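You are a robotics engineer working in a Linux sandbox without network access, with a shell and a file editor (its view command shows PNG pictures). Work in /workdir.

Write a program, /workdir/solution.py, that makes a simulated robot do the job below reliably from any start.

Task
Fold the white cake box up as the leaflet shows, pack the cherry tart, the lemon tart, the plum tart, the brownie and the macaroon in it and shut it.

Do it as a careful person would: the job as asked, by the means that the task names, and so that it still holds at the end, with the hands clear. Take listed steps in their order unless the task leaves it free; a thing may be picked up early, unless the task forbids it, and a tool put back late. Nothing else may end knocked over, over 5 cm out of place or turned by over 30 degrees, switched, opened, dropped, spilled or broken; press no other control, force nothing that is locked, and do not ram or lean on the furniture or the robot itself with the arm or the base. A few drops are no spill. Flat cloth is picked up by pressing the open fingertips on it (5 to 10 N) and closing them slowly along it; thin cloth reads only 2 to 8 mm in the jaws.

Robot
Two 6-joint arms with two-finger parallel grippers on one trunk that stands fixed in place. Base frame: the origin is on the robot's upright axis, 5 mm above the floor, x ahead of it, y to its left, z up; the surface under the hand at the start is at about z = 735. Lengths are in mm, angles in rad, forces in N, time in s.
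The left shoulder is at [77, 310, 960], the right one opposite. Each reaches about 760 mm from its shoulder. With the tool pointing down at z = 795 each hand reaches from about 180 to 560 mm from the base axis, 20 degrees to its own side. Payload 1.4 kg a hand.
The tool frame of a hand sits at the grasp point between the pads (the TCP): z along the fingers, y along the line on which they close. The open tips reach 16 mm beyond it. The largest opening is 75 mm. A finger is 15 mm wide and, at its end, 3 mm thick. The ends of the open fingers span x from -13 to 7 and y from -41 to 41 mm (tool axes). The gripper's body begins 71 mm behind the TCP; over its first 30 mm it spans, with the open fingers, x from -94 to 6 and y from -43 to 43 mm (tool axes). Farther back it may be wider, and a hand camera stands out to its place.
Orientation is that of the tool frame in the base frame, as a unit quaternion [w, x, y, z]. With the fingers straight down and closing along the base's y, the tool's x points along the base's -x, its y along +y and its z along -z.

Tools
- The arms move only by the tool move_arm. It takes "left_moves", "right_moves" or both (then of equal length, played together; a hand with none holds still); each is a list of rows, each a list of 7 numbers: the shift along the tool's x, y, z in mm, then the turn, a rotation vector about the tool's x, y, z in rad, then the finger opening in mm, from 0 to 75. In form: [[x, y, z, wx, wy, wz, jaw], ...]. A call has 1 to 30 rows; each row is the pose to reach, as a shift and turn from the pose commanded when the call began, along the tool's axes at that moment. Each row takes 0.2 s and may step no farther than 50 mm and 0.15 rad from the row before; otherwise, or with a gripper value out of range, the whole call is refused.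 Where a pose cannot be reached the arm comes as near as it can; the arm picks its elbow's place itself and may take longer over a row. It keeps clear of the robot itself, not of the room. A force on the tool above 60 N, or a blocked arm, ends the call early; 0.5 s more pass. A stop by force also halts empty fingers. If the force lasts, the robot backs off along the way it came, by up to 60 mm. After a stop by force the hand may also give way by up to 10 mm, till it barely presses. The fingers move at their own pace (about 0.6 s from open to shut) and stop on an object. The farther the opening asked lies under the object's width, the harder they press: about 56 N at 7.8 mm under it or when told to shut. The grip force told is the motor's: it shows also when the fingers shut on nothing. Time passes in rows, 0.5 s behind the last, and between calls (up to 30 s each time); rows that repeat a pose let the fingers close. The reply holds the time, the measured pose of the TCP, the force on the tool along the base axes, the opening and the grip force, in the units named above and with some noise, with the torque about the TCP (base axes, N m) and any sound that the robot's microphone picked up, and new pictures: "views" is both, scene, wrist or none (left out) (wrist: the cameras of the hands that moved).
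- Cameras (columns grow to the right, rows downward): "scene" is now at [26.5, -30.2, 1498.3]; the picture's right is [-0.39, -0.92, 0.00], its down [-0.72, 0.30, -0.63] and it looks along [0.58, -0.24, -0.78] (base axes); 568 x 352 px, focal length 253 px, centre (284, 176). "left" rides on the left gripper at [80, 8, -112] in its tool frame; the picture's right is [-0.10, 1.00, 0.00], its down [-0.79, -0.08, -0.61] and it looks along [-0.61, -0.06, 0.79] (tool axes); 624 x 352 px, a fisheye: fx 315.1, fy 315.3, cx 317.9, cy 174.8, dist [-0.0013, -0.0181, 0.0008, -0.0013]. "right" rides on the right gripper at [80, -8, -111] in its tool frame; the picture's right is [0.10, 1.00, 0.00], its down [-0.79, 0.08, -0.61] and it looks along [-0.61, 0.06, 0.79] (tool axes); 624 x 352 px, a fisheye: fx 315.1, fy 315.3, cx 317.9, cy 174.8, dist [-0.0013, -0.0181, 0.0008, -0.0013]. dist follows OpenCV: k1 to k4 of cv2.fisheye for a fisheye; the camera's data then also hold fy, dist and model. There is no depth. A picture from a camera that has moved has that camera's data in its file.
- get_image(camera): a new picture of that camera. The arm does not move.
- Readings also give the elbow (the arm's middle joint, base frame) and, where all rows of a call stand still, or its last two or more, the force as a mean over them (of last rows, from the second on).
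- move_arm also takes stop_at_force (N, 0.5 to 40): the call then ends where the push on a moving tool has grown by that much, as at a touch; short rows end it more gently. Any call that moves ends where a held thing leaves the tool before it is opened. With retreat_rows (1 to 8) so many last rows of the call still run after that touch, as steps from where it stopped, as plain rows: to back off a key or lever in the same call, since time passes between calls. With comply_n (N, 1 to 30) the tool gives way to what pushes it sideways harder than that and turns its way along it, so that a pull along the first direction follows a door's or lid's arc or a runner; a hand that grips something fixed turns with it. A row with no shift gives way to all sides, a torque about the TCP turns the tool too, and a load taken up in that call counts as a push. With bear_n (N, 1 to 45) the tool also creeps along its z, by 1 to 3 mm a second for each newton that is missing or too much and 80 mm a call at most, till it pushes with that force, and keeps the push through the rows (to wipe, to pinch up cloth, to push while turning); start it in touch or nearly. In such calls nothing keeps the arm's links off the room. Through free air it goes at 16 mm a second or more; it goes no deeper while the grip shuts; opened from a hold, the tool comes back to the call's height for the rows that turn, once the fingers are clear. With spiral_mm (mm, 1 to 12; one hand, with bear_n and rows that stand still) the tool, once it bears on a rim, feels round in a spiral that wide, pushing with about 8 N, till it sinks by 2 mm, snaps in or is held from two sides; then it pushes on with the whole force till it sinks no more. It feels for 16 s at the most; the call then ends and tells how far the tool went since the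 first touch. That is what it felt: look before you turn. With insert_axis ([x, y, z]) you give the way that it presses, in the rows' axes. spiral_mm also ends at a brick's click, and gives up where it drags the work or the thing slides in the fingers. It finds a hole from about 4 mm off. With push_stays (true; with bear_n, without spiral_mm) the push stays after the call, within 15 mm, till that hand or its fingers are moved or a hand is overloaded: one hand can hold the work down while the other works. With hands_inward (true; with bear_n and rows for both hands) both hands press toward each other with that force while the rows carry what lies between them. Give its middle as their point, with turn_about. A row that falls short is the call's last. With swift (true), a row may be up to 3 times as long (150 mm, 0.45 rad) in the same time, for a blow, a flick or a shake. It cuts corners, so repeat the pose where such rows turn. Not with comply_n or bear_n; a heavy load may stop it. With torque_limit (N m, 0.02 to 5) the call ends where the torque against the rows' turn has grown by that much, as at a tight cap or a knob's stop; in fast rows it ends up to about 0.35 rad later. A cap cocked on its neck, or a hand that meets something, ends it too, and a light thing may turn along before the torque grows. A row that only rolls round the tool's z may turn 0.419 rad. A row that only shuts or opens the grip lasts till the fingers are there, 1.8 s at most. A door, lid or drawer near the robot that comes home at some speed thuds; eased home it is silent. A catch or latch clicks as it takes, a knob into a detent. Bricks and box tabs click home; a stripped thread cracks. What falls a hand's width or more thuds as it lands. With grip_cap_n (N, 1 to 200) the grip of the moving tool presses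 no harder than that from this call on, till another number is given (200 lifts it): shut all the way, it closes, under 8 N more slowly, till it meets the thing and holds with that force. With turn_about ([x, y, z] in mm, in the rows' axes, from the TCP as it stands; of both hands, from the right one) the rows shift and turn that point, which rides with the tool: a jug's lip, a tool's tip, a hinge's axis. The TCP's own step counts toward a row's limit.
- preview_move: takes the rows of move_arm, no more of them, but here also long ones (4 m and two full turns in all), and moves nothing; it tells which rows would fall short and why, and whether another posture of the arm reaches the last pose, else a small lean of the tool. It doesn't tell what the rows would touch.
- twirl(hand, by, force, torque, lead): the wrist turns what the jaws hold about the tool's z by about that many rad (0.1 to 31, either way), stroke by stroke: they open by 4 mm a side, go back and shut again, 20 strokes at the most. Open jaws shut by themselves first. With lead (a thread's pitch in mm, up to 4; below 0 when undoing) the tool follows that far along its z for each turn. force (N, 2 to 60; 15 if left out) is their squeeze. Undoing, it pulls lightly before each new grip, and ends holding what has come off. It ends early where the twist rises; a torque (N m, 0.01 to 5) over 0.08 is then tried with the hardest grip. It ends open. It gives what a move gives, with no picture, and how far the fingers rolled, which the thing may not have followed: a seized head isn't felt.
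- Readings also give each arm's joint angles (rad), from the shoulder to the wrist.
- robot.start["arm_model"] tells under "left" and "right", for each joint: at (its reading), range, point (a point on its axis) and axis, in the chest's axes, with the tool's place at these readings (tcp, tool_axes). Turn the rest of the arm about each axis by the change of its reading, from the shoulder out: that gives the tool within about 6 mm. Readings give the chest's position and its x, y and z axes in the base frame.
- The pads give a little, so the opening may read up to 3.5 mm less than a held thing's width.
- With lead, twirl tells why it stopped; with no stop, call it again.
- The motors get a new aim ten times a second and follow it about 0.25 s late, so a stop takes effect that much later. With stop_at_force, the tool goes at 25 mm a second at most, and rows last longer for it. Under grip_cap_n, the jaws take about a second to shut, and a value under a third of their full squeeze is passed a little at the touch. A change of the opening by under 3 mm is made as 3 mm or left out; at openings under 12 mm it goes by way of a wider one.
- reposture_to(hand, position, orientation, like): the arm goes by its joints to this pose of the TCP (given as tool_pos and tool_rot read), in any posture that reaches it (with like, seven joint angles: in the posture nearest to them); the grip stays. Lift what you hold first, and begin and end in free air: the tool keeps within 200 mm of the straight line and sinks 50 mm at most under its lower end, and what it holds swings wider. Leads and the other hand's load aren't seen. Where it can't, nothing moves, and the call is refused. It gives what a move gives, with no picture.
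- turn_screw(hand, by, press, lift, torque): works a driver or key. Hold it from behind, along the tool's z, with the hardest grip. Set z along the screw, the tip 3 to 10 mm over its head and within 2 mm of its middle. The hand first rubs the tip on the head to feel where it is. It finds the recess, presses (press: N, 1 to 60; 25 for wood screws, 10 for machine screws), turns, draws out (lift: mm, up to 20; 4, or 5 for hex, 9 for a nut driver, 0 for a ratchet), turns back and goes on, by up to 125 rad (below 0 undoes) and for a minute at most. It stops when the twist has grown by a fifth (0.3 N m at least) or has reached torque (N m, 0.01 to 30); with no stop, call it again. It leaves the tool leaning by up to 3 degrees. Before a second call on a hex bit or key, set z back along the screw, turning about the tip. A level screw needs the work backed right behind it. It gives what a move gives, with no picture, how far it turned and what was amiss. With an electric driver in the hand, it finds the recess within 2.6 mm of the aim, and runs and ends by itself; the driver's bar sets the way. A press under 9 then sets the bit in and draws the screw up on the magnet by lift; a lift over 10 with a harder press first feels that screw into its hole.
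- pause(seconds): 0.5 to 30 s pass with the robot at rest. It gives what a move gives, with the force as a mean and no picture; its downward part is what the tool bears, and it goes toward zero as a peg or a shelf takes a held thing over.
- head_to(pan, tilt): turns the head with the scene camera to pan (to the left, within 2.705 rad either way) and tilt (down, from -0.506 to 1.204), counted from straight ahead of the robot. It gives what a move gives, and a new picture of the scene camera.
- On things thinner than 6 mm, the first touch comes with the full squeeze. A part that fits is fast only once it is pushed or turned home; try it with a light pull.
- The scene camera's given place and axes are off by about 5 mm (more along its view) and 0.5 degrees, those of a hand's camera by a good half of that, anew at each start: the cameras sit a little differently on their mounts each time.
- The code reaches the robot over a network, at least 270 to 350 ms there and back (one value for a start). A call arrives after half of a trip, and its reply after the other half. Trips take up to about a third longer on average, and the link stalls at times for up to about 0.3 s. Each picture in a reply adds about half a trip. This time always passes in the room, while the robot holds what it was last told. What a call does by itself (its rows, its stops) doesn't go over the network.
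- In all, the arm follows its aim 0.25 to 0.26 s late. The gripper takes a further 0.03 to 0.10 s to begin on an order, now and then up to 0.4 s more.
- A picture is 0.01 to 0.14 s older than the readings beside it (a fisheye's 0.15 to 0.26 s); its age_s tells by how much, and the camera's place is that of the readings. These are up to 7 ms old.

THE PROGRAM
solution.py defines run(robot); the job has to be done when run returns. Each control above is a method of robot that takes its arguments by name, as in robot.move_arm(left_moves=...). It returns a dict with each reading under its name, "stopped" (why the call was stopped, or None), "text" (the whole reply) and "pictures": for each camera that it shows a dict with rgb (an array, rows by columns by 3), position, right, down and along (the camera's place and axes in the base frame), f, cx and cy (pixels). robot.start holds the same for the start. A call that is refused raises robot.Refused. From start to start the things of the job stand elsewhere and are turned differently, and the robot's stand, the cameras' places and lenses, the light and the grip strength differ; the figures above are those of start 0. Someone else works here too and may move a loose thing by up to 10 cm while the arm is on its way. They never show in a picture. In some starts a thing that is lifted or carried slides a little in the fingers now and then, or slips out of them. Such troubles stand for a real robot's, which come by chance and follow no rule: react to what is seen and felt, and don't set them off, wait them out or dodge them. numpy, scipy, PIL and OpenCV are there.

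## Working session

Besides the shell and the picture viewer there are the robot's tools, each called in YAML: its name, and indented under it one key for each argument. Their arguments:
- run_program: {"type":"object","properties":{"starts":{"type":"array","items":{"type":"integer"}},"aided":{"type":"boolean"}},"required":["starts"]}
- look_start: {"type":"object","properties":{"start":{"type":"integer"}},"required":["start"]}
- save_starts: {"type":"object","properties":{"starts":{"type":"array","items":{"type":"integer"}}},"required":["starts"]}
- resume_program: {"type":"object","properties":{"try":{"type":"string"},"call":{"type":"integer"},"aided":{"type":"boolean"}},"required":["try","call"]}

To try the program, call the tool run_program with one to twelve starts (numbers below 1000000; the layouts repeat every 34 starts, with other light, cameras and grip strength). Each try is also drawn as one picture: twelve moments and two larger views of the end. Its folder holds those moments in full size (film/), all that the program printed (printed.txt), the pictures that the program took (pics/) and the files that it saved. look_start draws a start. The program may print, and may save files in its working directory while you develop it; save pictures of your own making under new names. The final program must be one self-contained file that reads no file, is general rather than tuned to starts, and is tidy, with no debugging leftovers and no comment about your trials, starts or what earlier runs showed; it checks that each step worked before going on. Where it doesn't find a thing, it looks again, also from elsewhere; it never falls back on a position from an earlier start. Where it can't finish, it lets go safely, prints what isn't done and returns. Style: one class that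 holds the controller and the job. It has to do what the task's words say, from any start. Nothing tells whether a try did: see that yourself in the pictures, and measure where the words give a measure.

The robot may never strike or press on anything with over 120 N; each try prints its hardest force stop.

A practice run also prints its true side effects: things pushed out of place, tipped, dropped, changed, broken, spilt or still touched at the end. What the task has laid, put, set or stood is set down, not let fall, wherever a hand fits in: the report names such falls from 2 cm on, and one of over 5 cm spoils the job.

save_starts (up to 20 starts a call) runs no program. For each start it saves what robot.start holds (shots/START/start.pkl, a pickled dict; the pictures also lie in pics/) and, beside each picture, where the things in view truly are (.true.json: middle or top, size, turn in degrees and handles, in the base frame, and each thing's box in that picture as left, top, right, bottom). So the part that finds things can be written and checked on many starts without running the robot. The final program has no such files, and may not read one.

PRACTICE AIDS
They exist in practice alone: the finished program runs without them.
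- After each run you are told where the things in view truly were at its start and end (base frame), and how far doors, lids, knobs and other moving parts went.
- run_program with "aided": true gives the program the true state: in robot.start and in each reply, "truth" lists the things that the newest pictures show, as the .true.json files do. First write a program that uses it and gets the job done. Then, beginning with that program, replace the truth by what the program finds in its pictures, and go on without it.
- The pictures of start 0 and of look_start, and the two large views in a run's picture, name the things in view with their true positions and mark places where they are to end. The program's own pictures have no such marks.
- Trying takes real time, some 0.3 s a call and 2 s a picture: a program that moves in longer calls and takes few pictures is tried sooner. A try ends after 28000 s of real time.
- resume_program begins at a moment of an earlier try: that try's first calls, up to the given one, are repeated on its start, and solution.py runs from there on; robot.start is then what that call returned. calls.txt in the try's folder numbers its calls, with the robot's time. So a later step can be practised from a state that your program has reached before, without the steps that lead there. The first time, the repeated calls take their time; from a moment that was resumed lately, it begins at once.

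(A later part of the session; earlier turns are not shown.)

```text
truly, at the start (base frame, mm): white cake box middle [480.0, -284.0, 743.0], turned 166.0 degrees; cherry tart middle [494.0, 191.0, 764.0], turned 84.0 degrees; white cake box inside top [480.0, -285.0, 744.0], turned 166.0 degrees; lemon tart middle [485.0, 112.0, 764.0], turned 121.0 degrees; plum tart middle [476.0, 32.0, 764.0], turned 158.0 degrees; brownie middle [416.0, 164.0, 765.0], turned 92.0 degrees; macaroon middle [406.0, 74.0, 766.0], turned 84.0 degrees; cooling board middle [448.0, 115.0, 747.0], turned 174.0 degrees; white cake box right front ear middle [394.0, -149.0, 743.0], turned to 0.0 degrees (shut 90.0, open 0.0); white cake box right side middle [367.0, -255.0, 743.0], turned to 0.0 degrees (shut 90.0, open 0.0); white cake box wall top middle [513.0, -157.0, 743.0], turned to -0.0 degrees (shut 90.0, open 0.0); white cake box front wall middle [507.0, -180.0, 743.0], turned to -0.0 degrees (shut 90.0, open 0.0); white cake box inner wall middle [519.0, -134.0, 743.0], turned to 0.0 degrees (shut 90.0, open 0.0); white cake box right back ear middle [341.0, -358.0, 743.0], turned to 0.0 degrees (shut 90.0, open 0.0)
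truly, at the end (base frame, mm): white cake box middle [436.0, -140.0, 743.0], turned -177.0 degrees; white cake box inside top [436.0, -141.0, 744.0], turned -177.0 degrees; white cake box right back ear middle [368.0, -227.0, 763.0], turned to 89.4 degrees (shut 90.0, open 0.0); white cake box back wall middle [442.0, -227.0, 763.0], turned to 88.7 degrees (shut 90.0, open 0.0); white cake box right lid wing middle [345.0, -149.0, 765.0], turned to 89.8 degrees (shut 90.0, open 0.0); white cake box right side middle [340.0, -145.0, 763.0], turned to 89.9 degrees (shut 90.0, open 0.0)
truly, parts that move: white cake box right front ear turns from 90 (shut) to 0 (open) degrees: 0 at the start, -20.3 to 149.1 on the way, 89.5 at the end; white cake box right side turns from 90 (shut) to 0 (open) degrees: 0 at the start, 0 to 143.2 on the way, 89.9 at the end; white cake box wall top turns from 90 (shut) to 0 (open) degrees: -0 at the start, -0.1 to 113.9 on the way, 90.8 at the end; white cake box front wall turns from 90 (shut) to 0 (open) degrees: -0 at the start, -0.1 to 91.3 on the way, 89.3 at the end; white cake box inner wall turns from 90 (shut) to 0 (open) degrees: 0 at the start, -1.1 to 110.4 on the way, 88.3 at the end; white cake box right back ear turns from 90 (shut) to 0 (open) degrees: 0 at the start, -20.3 to 172 on the way, 89.4 at the end; white cake box right lid wing turns from 90 (shut) to 0 (open) degrees: 0 at the start, 0 to 164.2 on the way, 89.8 at the end; white cake box lid flap turns from 90 (shut) to 0 (open) degrees: 0 at the start, 0 to 121.7 on the way, 86.2 at the end
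A try to roll the inner wall over and lock its tabs failed: a move ended early (stopped in row 11 (left hand): the arm was blocked (hand on something outside); the commanded pose is now the measured one).
The box is folded, packed and shut.

start 194: the program ran to its end; ended at 1231 s after 316 calls; force stops 0; side effects: none; picture: runs/185_start194/film.png
truly, at the start (base frame, mm): white cake box middle [458.0, -118.0, 751.0], turned 168.0 degrees; cherry tart middle [326.0, 176.0, 773.0], turned -88.0 degrees; white cake box inside top [458.0, -120.0, 753.0], turned 168.0 degrees; lemon tart middle [324.0, 256.0, 773.0], turned -51.0 degrees; plum tart middle [322.0, 336.0, 773.0], turned -14.0 degrees; brownie middle [400.0, 214.0, 774.0], turned -80.0 degrees; macaroon middle [398.0, 304.0, 774.0], turned -88.0 degrees; white cake box right side middle [344.0, -94.0, 751.0], turned to 0.0 degrees (shut 90.0, open 0.0); white cake box right front ear middle [367.0, 12.0, 751.0], turned to 0.0 degrees (shut 90.0, open 0.0); cooling board middle [361.0, 257.0, 756.0], turned 2.0 degrees; white cake box right back ear middle [322.0, -198.0, 751.0], turned to 0.0 degrees (shut 90.0, open 0.0); white cake box front wall middle [481.0, -14.0, 751.0], turned to -0.0 degrees (shut 90.0, open 0.0); white cake box wall top middle [486.0, 10.0, 751.0], turned to -0.0 degrees (shut 90.0, open 0.0); white cake box inner wall middle [490.0, 33.0, 751.0], turned to 0.0 degrees (shut 90.0, open 0.0); white cake box back wall middle [436.0, -223.0, 751.0], turned to -0.0 degrees (shut 90.0, open 0.0); white cake box right lid wing middle [309.0, -303.0, 751.0], turned to 0.0 degrees (shut 90.0, open 0.0)
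truly, at the end (base frame, mm): white cake box middle [411.0, -83.0, 751.0], turned -177.0 degrees; white cake box inside top [412.0, -84.0, 753.0], turned -177.0 degrees; cooling board middle [361.0, 257.0, 756.0], turned 2.0 degrees; white cake box right back ear middle [343.0, -170.0, 772.0], turned to 89.3 degrees (shut 90.0, open 0.0); white cake box back wall middle [416.0, -170.0, 772.0], turned to 87.1 degrees (shut 90.0, open 0.0)
truly, parts that move: white cake box right side turns from 90 (shut) to 0 (open) degrees: 0 at the start, 0 to 143.7 on the way, 89.7 at the end; white cake box right front ear turns from 90 (shut) to 0 (open) degrees: 0 at the start, -21.6 to 145.9 on the way, 89.5 at the end; white cake box right back ear turns from 90 (shut) to 0 (open) degrees: 0 at the start, -21.6 to 172 on the way, 89.3 at the end; white cake box front wall turns from 90 (shut) to 0 (open) degrees: -0 at the start, -0.1 to 90.9 on the way, 89.3 at the end; white cake box wall top turns from 90 (shut) to 0 (open) degrees: -0 at the start, -0 to 122.7 on the way, 94.4 at the end; white cake box inner wall turns from 90 (shut) to 0 (open) degrees: 0 at the start, -1.1 to 108.7 on the way, 84.6 at the end; white cake box back wall turns from 90 (shut) to 0 (open) degrees: -0 at the start, -0.1 to 90.8 on the way, 87.1 at the end; white cake box right lid wing turns from 90 (shut) to 0 (open) degrees: 0 at the start, 0 to 165.2 on the way, 89.6 at the end
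The box is folded, packed and shut.
```

```bash
cd /workdir && cat dev/ends.py | head -40; cat dev/mk.sh dev/fin.sh dev/sm.sh dev/nt.sh; python3 dev/ends.py 185; cp /tmp/a.png /tmp/ends185.png; ls runs/185_start184 runs/185_start184/pics | head -80
```

```text
"""ends.py run: the last pictures that each try took of the box"""
import sys,glob,cv2,numpy as np
ims=[]
for d in sorted(glob.glob(f'/workdir/runs/{sys.argv[1]}_start*')):
    f=sorted(glob.glob(d+'/film/*.png'))[-1]; a=cv2.imread(f); h,w=a.shape[:2]
    a=cv2.resize(a,(480,int(480*h/w)),interpolation=cv2.INTER_AREA); cv2.putText(a,d[-3:],(4,20),0,.7,(0,255,255),2); ims.append(a)
while len(ims)%4: ims.append(0*ims[0])
cv2.imwrite('/tmp/a.png',np.vstack([np.hstack(ims[i:i+4]) for i in range(0,len(ims),4)])); print(h,w)
#!/bin/bash
# mk.sh [expfile] [run folder, call number to resume after]
cd /workdir; cat dev/p[0-9]*_*.py dev/dbg.py > dev/lib.py; cat dev/lib.py ${1:-dev/exp.py} > solution.py
if [ -n "$2" ]; then python3 - "$2" "$3" >> solution.py <<'P'
import sys,pickle,base64,zlib
L=pickle.load(open(sys.argv[1]+'/log.pkl','rb')); e=[e for _,_,e in L if e and e['n']==int(sys.argv[2])+1][0]
print('STATE=%r'%base64.b64encode(zlib.compress(pickle.dumps(e['pre']))))
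P
fi
python3 -c "import solution"
#!/bin/bash
# builds the final file
cd /workdir; python3 - <<'P'
import glob,re
t=''.join(open(f).read() for f in sorted(glob.glob('dev/p[0-9]_*.py')))
t=re.sub(r'; rep\(self,.*','',t).replace('"""\n\nclass CakeBoxPacker','"""\n\n\nclass CakeBoxPacker')
t=t.rstrip()+'\n\n\ndef run(robot):\n    CakeBoxPacker(robot).work()\n'
open('solution.py','w').write(t); print(len(t.split('\n')),'lines; longest',max(map(len,t.split('\n'))), 'rep(' in t)
P
python3 -c "import solution"; python3 -m pyflakes solution.py 2>&1 | head; md5sum solution.py
#!/bin/bash
# sm.sh RUN : failures and stops of each start
for d in /workdir/runs/$1_start*; do echo "== ${d##*/}: slides $(grep -c 'SLIDE\|DRAG' $d/notes.txt)"; grep -E 'FAIL|EXC|END|!!' $d/notes.txt | grep -v 'held thing left' | sed 's/  */ /g' | cut -c1-${W:-170} | head -${N:-12}; cat $d/printed.txt | tail -1 | cut -c1-100; done
#!/bin/bash
# compact notes: nt.sh RUN_START [from] [to]
r=${1%_*}; n=${1#*_}
sed -E 's/ ?ERR top [0-9\/]+ ERR inner [0-9\/]+//; s/ ?ERR box\[[^]]*\] -?[0-9.]+ t0//; s/  +/ /g; s/\[ /[/g' /workdir/runs/${r}_start$n/notes.txt | grep -vE '^ ?[0-9]+ see 0\.(7[2-9]|[89][0-9]) *$' | awk -v a=${2:-0} -v b=${3:-9999} '$1>=a && $1<=b' | cut -c1-${W:-170}
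400 640
runs/185_start184:
calls.txt
film
film.png
pics
printed.txt
solution.py

runs/185_start184/pics:
000_left.json
000_left.png
000_right.json
000_right.png
000_scene.json
000_scene.png
002_scene.json
002_scene.png
003_right.json
003_right.png
003_scene.json
003_scene.png
004_right.json
004_right.png
004_scene.json
004_scene.png
007_left.json
007_left.png
007_scene.json
007_scene.png
008_left.json
008_left.png
008_scene.json
008_scene.png
009_left.json
009_left.png
009_scene.json
009_scene.png
010_left.json
010_left.png
010_scene.json
010_scene.png
014_right.json
014_right.png
014_scene.json
014_scene.png
024_right.json
024_right.png
024_scene.json
024_scene.png
028_right.json
028_right.png
028_scene.json
028_scene.png
031_right.json
031_right.png
031_scene.json
031_scene.png
035_right.json
035_right.png
035_scene.json
035_scene.png
039_right.json
039_right.png
039_scene.json
039_scene.png
043_right.json
043_right.png
043_scene.json
043_scene.png
046_right.json
046_right.png
046_scene.json
046_scene.png
056_right.json
056_right.png
056_scene.json
056_scene.png
060_right.json
060_right.png
060_scene.json
```

```bash
cd /workdir && cat dev/p4_fold.py
```

```text
    # ------------------------------------------------------------------ placing fingers at a crease

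    def crease(self, name, along=0.):
        """A frame on the underside of a panel's crease: x along it, y away from the parent, z up from the parent."""
        parent, point, away, _ = PANELS[name]
        R = np.array([[away[1], -away[0], 0], [*away, 0], UP]).T
        return self.box() @ self.panel_poses()[parent] @ pose(R, [*point, 0]) @ pose(p=[along, 0, 0])

    def swung(self, name, angle):
        """The motion that swings a panel up about its crease."""
        return self.crease(name) @ pose(about([1, 0, 0], angle)) @ inverse(self.crease(name))

    @staticmethod
    def fingertip(frame, stance, point, tilt, jaw, force=(0, 0), offset=0.):
        """The end of the fingers at a point (out, up) from a crease, exerting a force (out, up) there.

        The jaws close across the crease, and the tilt raises the outer finger. The offset tells how far
        outward from the middle of the jaws the point lies.
        """
        R = about([1, 0, 0], tilt)
        point, force = np.array([stance.along, *point]), frame[:3, 1:3] @ force
        M = (frame @ pose(R @ about([0, 1, 0], -stance.flip * stance.pitch), point + .1 * abs(stance.pitch) * R[:, 2])
             @ pose(np.diag([-stance.flip, stance.flip, -1.]), [0, -offset, 0]) @ pose(p=-TIP))
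        return Way(M, float(np.clip(jaw, 0, 75)), np.r_[force, np.cross(apply(frame, point) - M[:3, 3], force)])

    def astride(self, frame, stance, inset, tilt, jaw, height=0., press=0., share=0., shove=0.):
        """The inner fingertip on the card inside a crease, the outer one beyond it, where it bears a share of the press."""
        way = self.fingertip(frame, stance, (-inset - 2.5, CARD + height), tilt, jaw, (-shove, -press), -jaw / 2 - 2.5)
        return way._replace(push=way.push - np.r_[0, 0, 0, share * press * jaw * frame[:3, 0]])

    @staticmethod
    def stances(hands, alongs, pitches):
        """All stances of these kinds, those from early in each list first."""
        stances = [Stance(*kind) for kind in product(hands, (1, -1), alongs, pitches)]
        return sorted(stances, key=lambda s: 3 * hands.index(s.hand) + .7 * alongs.index(s.along) + 2 * pitches.index(s.pitch))

    def hover(self, hand, make, views='both'):
        """Brings a hand to the waypoint that make() gives and looks, till the box is seen to have stayed."""
        for _ in range(4):
            way = make()
            self.see(self.travel(hand, way.pose, way.jaw, hold=2, views=views, grip=200))
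            if np.linalg.norm(gap(way.pose, make().pose) * [1, 1, .3, 100, 100, 100]) < 15:
                return
        raise Trouble('the box keeps moving')

    # ------------------------------------------------------------------ bending a flap against a braced finger

    def profile(self, name):
        """Length and angle of a flap out to the corner that a finger takes; how far out and up the flap reaches."""
        poses = self.panel_poses()
        to_crease = inverse(self.crease(name)) @ self.box()
        chain = {'top': ('top', 'inner'), 'front': ('front', 'top', 'inner')}.get(name, (name,))
        ends = [apply(to_crease @ poses[part], [*(np.add(PANELS[part][1], LENGTH[part] * np.array(PANELS[part][2]))), CARD / 2])
                for part in chain]
        y, z = ends[int(name == 'top' or name == 'front' and self.angle(name) < FLAT)][1:] - [0, CARD / 2]
        return np.hypot(y, z), np.degrees(np.arctan2(z, y)), max(0., *(end[1] for end in ends)), max(end[2] for end in ends)

    @staticmethod
    def stroke(length, inset, start, target):
        """Tilts, jaw openings and flap angles of a stroke.

        The hand first rolls the flap up without sliding on its edge; if the flap is then steep enough
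        to slide, the jaws close on to the target.
        """
        def edge(angle, tilt):
            """The opening at which the outer finger touches the flap, and how far up the finger its edge lies."""
            root = polar(CARD / 2, angle - 90 - tilt) + polar(inset + 2.5, -tilt) + polar(CARD / 2, -90 - tilt)
            end = root + polar(length, angle - tilt)
            at_tip = root[0] + (end[0] - root[0]) * np.clip(-root[1] / (end[1] - root[1] + 1e-9), 0, 1)
            return max(end[0], at_tip if angle > 90 else 0) - 2.5, end[1]

        first = -np.degrees(np.arctan2(CARD, length + inset + 6)) if start < FLAT else 0.
        path, angle, grip = [], start, edge(start, first)[1]
        for tilt in np.linspace(first, TILT, 9):
            while angle < min(target, 88 + tilt) and edge(angle + .5, tilt)[1] <= grip:
                angle += .5
            path.append((tilt, edge(angle, tilt)[0], angle))
        if angle > STEEP:
            path += [(TILT, edge(step, TILT)[0], step) for step in np.linspace(angle, target, int(abs(target - angle) / 9) + 2)[1:]]
        return path

    def flap_stance(self, name, alongs=None):
        frame, points = self.crease(name), self.obstacles(box=False)

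        def room(stance):
            at = partial(self.astride, frame, stance, 36)
            ways = [self.astride(frame, stance, 22, HEEL, 75, press=PRESS, share=.5), at(TILT, 18, press=PRESS),
                    at(TILT, 60, press=PRESS), at(0, 75, 90 if name == 'front' else 75)]
            least = self.room(stance.hand, ways, points)
            return least + 12 * (least > 8 and not stance.pitch)

        alongs = alongs or {'side': (0, -25, 25, -50, 50), 'wing': (0, -25, 25), 'flap': (0, -25, 25)}.get(name[:4], (0,))
        return self.roomiest(self.stances(('right', 'left'), alongs, (0, 12, 22)), room)

    def side_stance(self, pick):
        """Of the sides still to be folded, the one that pick (max or min) takes by its room."""
        names = sorted(('sideR', 'sideL'), key=self.angle)
        plans = {name: self.flap_stance(name) for name in names[:1 + int(self.angle(names[1]) < 74)]}
        name = pick(sorted(plans, reverse=True), key=lambda each: min(plans[each][0], AMPLE))
        return plans[name][0], (name, plans[name][1])

    def level_on(self, hand, at, axis):
        """Rolls a pressing hand from its outer fingertip towards the inner one. Returns the tilt at which both bear."""
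        most = -np.inf
        for tilt in np.arange(HEEL, 1.5, .7):
            moment = axis @ self.move(**{hand: [at(tilt)]})[hand + '_moment']
            most = max(most, moment)
            if moment < most - .6:
                return tilt - .35
        return HEEL + 1 if most < 0 else -2.

    def approach(self, name, stance, target):
        """Brings a hand over a flap. Returns the stroke to make and the maker of its waypoints."""
        def plan():
            length, start, extent, height = self.profile(name)
            inset = min(48. if name == 'front' else 36., 68 - extent)
            at = partial(self.astride, self.crease(name), stance, inset)
            return at(0, 75, max(height + 20, 58)), self.stroke(length, inset, max(0., start), target + start - self.angle(name)), at

        off = np.linalg.norm(gap(self.goal[stance.hand].pose, plan()[0].pose) * [1, 1, .3, 100, 100, 100])
        if off > 25 or stance.hand in self.adrift:
            self.hover(stance.hand, lambda: plan()[0])
        return plan()

    def prise(self, name, stance, misses):
        """Lifts a flat flap by friction on its edge, with the outer fingertip starting on the table. Returns as bend does.

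        The top of the front wall is pinched gently, or the crease next to it would bend in its stead.
        """
        def bearable(press):
            way = at(HEEL, 75, press=press, share=.5)
            return self.off_trunk(hand, way) > 2 and (press <= PRESS + 6 or self.give(hand, self.joints(hand), way.push)[1] < .19)

        above, ((_, width, start), *path), at = self.approach(name, stance, 90)
        hand, gentle, spare = stance.hand, name == 'top', at.args[2] - 10
        pinch, gentle_pinch, most, shove = PRISES[misses]
        press = next((press for press in np.arange(most - 6 * gentle, PRESS, -3) if bearable(press)), PRESS)
        pressing, shove = partial(at, jaw=75, press=press, share=.5), shove - 3 * self.slippery
        self.move(**{hand: [above, at(HEEL, 75, 10), at(HEEL, 75, 2)._replace(speed=30), pressing(HEEL)]}, speed=100)
        first = self.level_on(hand, pressing, self.crease(name)[:3, 0])
        ways = [pressing(first + 6.5 * part, share=.5 - .2 * part, shove=shove * min(6 * part, 1))._replace(jaw=width - spare)
                for part in np.linspace(-.25, 1, 21).clip(0) ** 1.5]
        path = [point for point in path if first + 7 < point[0] and (gentle or abs(stance.along) > 90 or point[0] < 17)]
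        ways += [pressing(tilt, jaw=jaw, share=.35 * (1 - tilt / TILT), shove=shove)._replace(jaw=jaw - spare) for tilt, jaw, _ in path]
        self.move(**{hand: ways}, speed=20, grip=gentle_pinch if gentle else pinch)
        return path[-1][2] - start + self.angle(name), at

    def bend(self, name, stance, target):
        """One stroke on a flap that stands off the table; it stays held. Returns the angle planned and the maker of the waypoints."""
        above, ((_, width, start), *path), at = self.approach(name, stance, target)
        _, last_jaw, last_angle = path[-1]
        reached, low = last_angle - start + self.angle(name), name not in ('front', 'top') and start < 20
        through, spare = reached > target - 3, 9 + 9 * low
        ways = [above._replace(speed=100), at(0, 75, 11)._replace(speed=100), at(0, 75, -1)._replace(speed=30), at(0, 75, press=PRESS),
                *[at(0, width, press=PRESS)._replace(jaw=width - spare)] * 5]
        for tilt, jaw, angle in path:
            pinch = jaw - spare * (angle < last_angle - 5 or not through)
            way = at(tilt, jaw, press=PRESS, shove=-1.5 * self.slippery)
            ways.append(way._replace(jaw=float(np.clip(pinch, last_jaw * through, 75))))
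        self.move(**{stance.hand: ways}, speed=45 - 15 * low, hold=8 if through else 1, grip=8 if name == 'top' else 13 + 2 * low)
        return reached, at

    def unbend(self, hand, at, height):
        """Lets a bent flap go, rises and takes pictures."""
        jaw, tilt = self.reading[hand + '_gripper_width'], np.degrees(np.linalg.norm(gap(at(0, 75).pose, self.goal[hand].pose)[3:]))
        ways = [at(tilt - 4, min(jaw + 15, 75), press=PRESS), at(tilt / 2, min(max(jaw + 15, 65), 75), press=PRESS / 2),
                at(0, 75, press=8), at(0, 75, 3), at(0, 75, height)]
        return self.move(**{hand: ways}, speed=90, hold=2, grip=200, views='both')

    def stroke_flap(self, name, stance, misses):
        """Prises a flap up or bends it on, lets it go and sees where it rests. Once the card has slid, strokes hold it back."""
        before = self.angle(name)
        if name != 'front' and before < FLAT + 9 * (misses > 0):
            reached, at = self.prise(name, stance, misses)
        else:
            reached, at = self.bend(name, stance, FOLDS[name.rstrip('RL')][0])
        drift = gap(self.tool(stance.hand), self.goal[stance.hand].pose)[:3] @ self.crease(name)[:3, 1]
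        self.slippery |= drift > 20 and not misses
        reply = self.unbend(stance.hand, at, 90 if name == 'front' else 65)
        ears = [NAMES[index] for index in self.carried(name)[1:]] if abs(stance.along) > 90 else []
        self.loosen(**{name: (max(before, SET * (min(reached, 150) - FLEX)), 8)})
        self.see(reply, name, *ears, highest=self.angle(name) + 16)

    def coax(self, name):
        """Lifts a flap on whose edge the fingers slip: by tipping the box or, where that will not do for a side, by an ear."""
        self.stubborn |= name != 'top'
        if not name.startswith('side') or self.angle(HANDLES[name][0]) > 70 and not self.failures % 2:
            return self.tip_box(name, self.room_for(self.tip_stances, name))
        for misses in (1, 1, 2):
            if self.angle(name) < FLAT:
                stance = self.room_for(self.flap_stance, name, (108, -104) if name == 'sideR' else (-108, 104))
                self.call_up(stance.hand)
                self.stroke_flap(name, stance._replace(along=stance.along + 5 * stance.flip * (stance.pitch > 0)), misses)

    def fold_flap(self, name, stance):
        """Strokes a flap till it is seen to rest steeply enough. The stance is chosen anew when the box has slid."""
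        _, wanted, enough = FOLDS[name.rstrip('RL')]
        misses, coaxings, place = 0, 2 * (name in HANDLES and self.failures != 2), self.x[PLACE]
        self.call_up(stance.hand)
        for _ in range(18):
            before = self.angle(name)
            if before >= (enough if misses else wanted) or misses == len(PRISES):
                break
            if coaxings and before < 5 and (misses > 1 or self.stubborn):
                self.coax(name)
                stance, coaxings = None, coaxings - 1
            else:
                if not stance or np.linalg.norm((self.x[PLACE] - place) * [1, 1, 150]) > 25:
                    stance, place = self.room_for(self.flap_stance, name), self.x[PLACE]
                    self.call_up(stance.hand)
                self.stroke_flap(name, stance, misses)
            misses = (misses + 1) * (self.angle(name) < before + 2)
        if self.angle(name) < enough:
            raise Trouble('a flap springs back too far')

    # ------------------------------------------------------------------ holding the card down

    def holding(self, hold, height=0., press=0.):
        """Both fingertips on the card, or at a height above it."""
        frame = self.box() @ pose(about(UP, hold.heading), [hold.u, hold.v, CARD])
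        return self.fingertip(frame, Stance(hold.hand, -1, 0, hold.pitch), (0, height), 0, hold.jaw, (0, -press))

    def hold_room(self, hold, points, other, apart=0.):
        """The room for a hold while the other hand is at a waypoint; the hands are to keep so far apart besides."""
        held = self.holding(hold, 0, PRESS)
        least = self.room(hold.hand, [held], points, other) if self.ease(hold.hand, self.holding(hold, 65)) > 0 else -1
        if least > 0:
            least = min(least, cdist(self.arm_points(hold.hand, held)[0], self.arm_points(OTHER[hold.hand], other)[0]).min() - apart)
        return least

    def hold_down(self, hold, press=PRESS):
        at = partial(self.holding, hold)
        self.hover(hold.hand, lambda: at(65))
        self.move(**{hold.hand: [at(65), at(6), at(-1)._replace(speed=30), at(0, press)]}, speed=100, hold=1)

    def lift_off(self, hand):
        """Stops pressing, opens the jaws if they grip, and parks the hand."""
        way, width = self.goal[hand], self.reading[hand + '_gripper_width']
        jaw = min(width + 18, 75.) if width > 3 else way.jaw
        if way.push.any() or jaw > way.jaw + 3:
            self.move(**{hand: [way._replace(jaw=jaw), way._replace(jaw=jaw, push=way.push / 6), Way(way.pose, jaw)]}, hold=1)
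        self.park(hand)
< truncated lines 244-310 >
....5
        end = 36 + .6 * stance.pitch if stance.flip == sense else 52 - .3 * stance.pitch
        path = finer([(-31, 43, end), (2 - flare, 10 + flare, end), (16, 10 + flare, end - 6),
                      (28, 10 + flare, end - 21), (33, 9 + flare, 5), (28, 4, -18), (pinch, 1.5, -28)], 3)
        away = finer([path[-1], (30, 2, -24), (52, 2, -20)], 3)
        return (at(*path[0], 62), [at(*point) for point in path],
                [at(*point) for point in away] + [at(52, 16, -20), at(52, 16, -20, 62), at(37, 38, 5, 75)])

    def ear_stances(self, name):
        """A stance at the ear for one hand, and a hold on the card for the other."""
        points, ways, holds = self.obstacles(box=False), {}, {}
        aside = -45 * np.sign(PANELS[name][1][0])
        places = {'left': (-60, -115) if name.startswith('bear') else (-162,),
                  'right': (190,) if name.startswith('bear') else (60, 115)}
        for hand, heading in zip(HANDS, (-90, 90)):
            options = [Hold(hand, u, v, heading + turn, pitch)
                       for pitch, u, v, turn in product((38, 25), (0, aside), places[hand], (0, -30, 30)) if v > -160 or not turn]
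            holds[OTHER[hand]] = options
        alone, chosen = {}, {}

        def hold_room(stance, hold):
            held = self.holding(hold, 0, PRESS)
            if hold not in alone:
                alone[hold] = self.room(hold.hand, [held, self.holding(hold, 65)], points)
            return min(alone[hold], self.room(stance.hand, ways[stance], points, held) - 8) if alone[hold] > 0 else alone[hold]

        def room(stance):
            above, sweep, away = self.ear_ways(name, stance)
            ways[stance] = [away[-3], away[-1], *sweep[::6], above]
            least = self.room(stance.hand, ways[stance], points)
            if least > 0:
                least, chosen[stance] = self.roomiest(holds[stance.hand], partial(hold_room, stance))
            return least

        least, stance = self.roomiest(self.stances(('right', 'left'), [0], (20, 30, 10)), room)
        return least, (chosen.get(stance), stance)

    def fold_ear(self, name, choice):
        hold, stance = choice
        hand, enough = stance.hand, 85 if name.startswith('bear') else 66
        for each in HANDS:
            self.calibrate(each)
        self.park(hand)
        self.hold_down(hold)
        for _ in range(3):
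            if self.angle(name) < enough:
                self.hover(hand, lambda: self.ear_ways(name, stance)[0])
                above, sweep, away = self.ear_ways(name, stance)
                self.move(**{hand: [above] + sweep}, speed=60, hold=5, grip=10)
                reply = self.move(**{hand: away}, speed=80, hold=2, grip=200, views='both')
                self.loosen(**{name: (enough + 8, 8)})
                self.see(reply, PANELS[name][0], name)
        if self.angle(name) < enough:
            raise Trouble('an ear springs back too far')
        self.park(hand)
        self.lift_off(hold.hand)

    # ------------------------------------------------------------------ the front wall

    def roll_ways(self, stance):
        """With the outer fingertip braced at the front wall's foot, the inner one levels the inner wall and rolls it over."""
        frame = self.crease('front')

        def at(lean, jaw, foot=(4, 0), force=(0, 0)):
            return self.fingertip(frame, stance, foot, -lean, jaw, force, jaw / 2 + 2.5)

        path = finer([(62, 60), (51, 57), (42, 60), (35, 54), (30, 47), (26, 39), (21, 29.5)], 3)
        level = [at(*path[0], (32, 8)), at(*path[0], (8, 1)), at(*path[0], force=(-5, -8)),
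                 *(at(*point, force=(-9, -13)) for point in path[:7]), at(*path[6], force=(-8, -20))]
        return at(56, 60, (62, 40)), level, [at(*point, force=(-5, -30)) for point in path[6:]]

    def upright(self, stance):
        """The room and the stance for the same hand when it stands upright over the front wall, which may give way."""
        return self.roomiest([stance._replace(pitch=stance.pitch + more) for more in (0, 8, 16, 24)], lambda option: min(
            self.ease(stance.hand, self.fingertip(self.crease('front'), option, point, 0, 40)) for point in ((-14, 8), (-4, 70))))

    def roll_stances(self):
        """Stances of the hand that holds the front wall up and of the one that rolls the inner wall over.

        Where the holder's fingers widen towards a side wall, it has to lean well away from that.
        """
        frame, points = self.crease('front'), self.obstacles(box=False)

        def room(pair):
            holder, roller = pair
            at = partial(self.astride, frame, holder, 34)
            held = at(TILT + 4, 52, press=PRESS)
            least = self.room(holder.hand, [held, at(0, 75, press=PRESS), at(0, 75, 90)], points)
            if least < 0:
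                return least
            above, level, roll = self.roll_ways(roller)
            return min(least, self.room(roller.hand, [above, *level[:2], *roll[::5]], points, held), self.upright(roller)[0])

        return self.roomiest([(holder, roller) for roller in self.stances(['left'], (45, -45), (0, 12, 24))
                              for holder in self.stances(['right'], [-50 * np.sign(roller.along)], (12, 22, 8))
                              if holder.pitch > 8 or holder.flip * holder.along < 0], room)

    def level_inner_wall(self, holder, roller):
        """Brings the rolling hand on to the wall that the other holds up. The box gives way a little, as both hands feel."""
        above = self.roll_ways(roller)[0]
        self.see(self.travel(roller.hand, above.pose, above.jaw, hold=2, views='both'), 'top')
        above, level, _ = self.roll_ways(roller)
        pivot = apply(self.tool(holder.hand), TIP)
        self.move(**{roller.hand: [above] + level}, speed=60, hold=1)
        shift = apply(self.tool(holder.hand), TIP) - pivot
        tips = apply(self.tool(roller.hand), TIP + np.outer([-.5, .5], [0, level[-1].jaw, 0])) - shift
        turn = min(0., apply(inverse(self.crease('front')), tips)[:, 1].max()) / (roller.along - holder.along)
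        self.x[PLACE] = *(pivot + shift + rotation(turn * UP) @ (self.x[:3] - pivot))[:2], self.x[5] + turn

    def roll_down(self, holder, roller):
        """One hand holds the front wall up while the other rolls the inner wall down over the ears, and stays there."""
        hand = roller.hand
        self.park(hand)
        _, held = self.bend('front', holder, FOLDS['front'][0])
        self.loosen(front=(81, 3), fearR=(93, 6), fearL=(93, 6))
        self.level_inner_wall(holder, roller); rep(self,'left','front',*WATCH)
        _, level, roll = self.roll_ways(roller)
        held = partial(self.astride, self.crease('front'), *held.args[1:])
        back, jaw = partial(self.astride, self.crease('front'), holder, 48), self.goal[holder.hand].jaw + 4
        ways = [held(TILT, jaw, press=PRESS), held(TILT, jaw, press=3), held(TILT - 2, jaw, 2), back(20, 69, 2),
                back(20, 69, press=PRESS), back(TILT, 60, press=PRESS)]
        self.move(**{holder.hand: ways}, speed=50, hold=2, grip=10); rep(self,'left','front',*WATCH)
        for _ in range(3):
            try:
                self.move(**{hand: roll}, speed=45, hold=3, grip=40); rep(self,'left','front',*WATCH)
            except Trouble:  # The jolt of the wall snapping over can halt the arms.
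                self.move(**{hand: roll[-1:], holder.hand: ways[-1:]}, speed=45, hold=3); rep(self,'left','front',*WATCH)
            if self.reading[hand + '_gripper_width'] < roll[-1].jaw + 3.5:
                break
            undo = [way._replace(push=way.push / 5) for way in roll[-1:] * 3 + roll[::-2]]
            self.move(**{hand: undo + level[-2:]}, speed=45, hold=3); rep(self,'left','front',*WATCH)
        else:
            self.move(**{hand: level[::-1]}, speed=60)
            raise Trouble('the inner wall does not roll over')
        self.hold_middle(holder, roller)

    def hold_middle(self, holder, roller):
        """The holding hand lets the front wall go and holds the floor down in its middle, out of the other hand's way."""
        back, clear, middle = (partial(self.astride, self.crease('front'), holder, inset, TILT, jaw)
                               for inset, jaw in ((48, 75), (90, 75), (95, 20)))
        ways = [*[back(press=PRESS)] * 3, back(press=6), back(4), back(20), clear(24), middle(22),
                middle(-1)._replace(speed=40), middle(press=14)]
        rolled = self.goal[roller.hand]
        self.move(**{roller.hand: [rolled._replace(push=rolled.push / 3)], holder.hand: ways}, speed=80); rep(self,'left','front',*WATCH)
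        self.loosen(**LOCKED)

    def squeeze_home(self, stance):
        """The jaws squeeze and rock the double wall till its tabs are over their slots, then ease off and let them sink in.

        The fingertips stay well above the floor, or the inner one would get caught in a slot.
        """
        def at(height, tilt, jaw, press=0., out=-3.4):
            return self.fingertip(frame, stance, (out, height), tilt, jaw, (0, -press))

        hand, frame = stance.hand, self.crease('front')
        for height in range(16, 46, 5):
            self.move(**{hand: [at(height, -2, 32, out=-12)]}, speed=70, hold=1); rep(self,'left','front',*WATCH)
            if apply(inverse(frame) @ self.tool(hand), TIP)[2] > 13:
                break
        for _ in range(4):
            self.move(**{hand: [at(15, -2, 0)]}, speed=70, hold=6, grip=200); rep(self,'left','front',*WATCH)
            for _ in range(3):
                if self.reading[hand + '_gripper_width'] > 9.5:
                    rocking = ((-7, 5), (-7, 5), (0, 15), (10, 20), (10, 20), (10, 20), (0, 5))
                    ways = [at(15, tilt, 0, press) for tilt, press in rocking]
                    ways = [way for way in ways if self.solve(hand, way.pose, leeway=.1) is not None]
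                    with suppress(Trouble):  # Rocking part of the way helps too.
                        self.move(**{hand: ways or [at(15, -2, 0)]}, speed=45, hold=1); rep(self,'left','front',*WATCH)
            for jaw, press in ((0, 3), (13, 0)):
                self.move(**{hand: [at(14, 1, 0, press), at(14, 1, jaw, press)]}, hold=4, grip=1); rep(self,'left','front',*WATCH)
            if self.clicks > 1:
                break
        ways = [*[at(14, 0, 13)] * 2, *[at(14, 0, 75)] * 5, at(70, 0, 75)]
        self.see(self.move(**{hand: ways}, speed=80, hold=2, grip=9, views='both'), 'front', 'inner'); rep(self,'left','front',*WATCH)

    def press_home(self):
        """Both open fingertips press on the top of the double wall, over its tabs, if a hand has room for that."""
        def room(option):
            return self.room(option.hand, [self.holding(option, 42, 15), self.holding(option, 75)], points)

        points = self.obstacles(box=False)
        least, hold = self.roomiest([Hold(hand, 0, -80, heading, pitch)
                                     for pitch, hand, heading in product((0, 12, 24), HANDS, (90, -90))], room)
        if least > 0:
            self.park(OTHER[hold.hand])
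            self.hover(hold.hand, lambda: self.holding(hold, 75))
            ways = [self.holding(hold, 75)]
            for v in (-79, -83, -75):
                at = partial(self.holding, hold._replace(v=v))
                ways += [at(52), at(42)._replace(speed=30), *[at(42, 17)] * 4, at(42), at(55)]
            self.move(**{hold.hand: ways + ways[:1]}, speed=80); rep(self,hold.hand,'front',*WATCH)

    def double_wall(self, pair):
        """Rolls the inner wall down, if it is not, and locks its tabs in the floor."""
        def over(height):
            return self.fingertip(self.crease('front'), stance, (-12, height), 0, 50)

        holder, roller = pair
        stance = self.upright(roller)[1]
        if self.clicks < 2:
            if self.angle('front') + self.angle('top') + self.angle('inner') > 245:
                self.park(holder.hand)
                self.hover(roller.hand, lambda: over(70))
                self.move(**{roller.hand: [over(70), over(16)]}, speed=80)
            else:
                self.roll_down(holder, roller)
            self.squeeze_home(self.upright(roller)[1] or stance)
            self.park(roller.hand)
            self.lift_off(holder.hand)
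        if self.clicks or self.angle('front') > 80:
            self.press_home()
        if self.clicks < 2:
            raise Trouble('the tabs did not click home')
        self.loosen(**LOCKED)
        self.rims = self.rim_points(locked=True)

    # ------------------------------------------------------------------ the back wall

    def raise_ways(self, wing, stance):
        """A hand takes the lid by a wing, swings it up about the back crease, lets it back to where it rests and leaves."""
        def at(angle, lift=0., jaw=0., height=11.):
            frame = self.swung('back', max(0., angle - self.angle('back'))) @ self.crease(wing)
            return self.fingertip(frame, stance, (0, height), 0, jaw, (0, lift))

        swing = finer([(0, 0), (12, 7), (28, 7), (56, 4), (85, 4), (85, 4), (60, 2), (35, 0)], 3)
        return [at(0, 0, 40, 62), at(0, 0, 40), *[at(0)] * 8], [at(*point) for point in swing], [*[at(35, 0, 36)] * 4, at(35, 0, 36, 70)]

    def raise_stances(self):
        """A hold on the floor for the left hand, and a wing with a stance at it for the right one."""
        points, chosen = self.obstacles(box=False), {}

        def room(option):
            take, swing, leave = self.raise_ways(*option)
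            least = self.room('right', [take[0], *swing[::6], leave[-1]], points)
            if least > 0:
                aside = -30 * np.sign(PANELS[option[0]][1][0])
                holds = [Hold('left', aside, v, heading, pitch) for v in (40, 25) for pitch in (30, 38) for heading in (-90, -75, -60, -120)]
                own, chosen[option] = self.roomiest(holds, lambda hold: self.hold_room(hold, points, swing[12]))
                least = min(least, own)
            return least

        options = [(wing, Stance('right', -side, along * side, -backward))
                   for backward, along in product((33, 24), (9, 30)) for wing, side in (('wingR', 1), ('wingL', -1))]
        least, option = self.roomiest(options, room)
        return least, (chosen.get(option), option)

    def raise_back(self, choice):
        hold, option = choice
        self.park('right')
        self.hold_down(hold)
        self.hover('right', lambda: self.raise_ways(*option)[0][0])
        take, swing, leave = self.raise_ways(*option)
        self.move(right=take + swing, speed=60, grip=30)
        reply = self.move(right=leave, speed=80, hold=2, grip=200, views='both')
        self.loosen(back=(35, 8))
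        self.see(reply, 'back')
        if self.angle('back') + self.angle('lid') < 27:
            raise Trouble('the back wall did not come up')
        self.park('right')
        self.lift_off('left')
```

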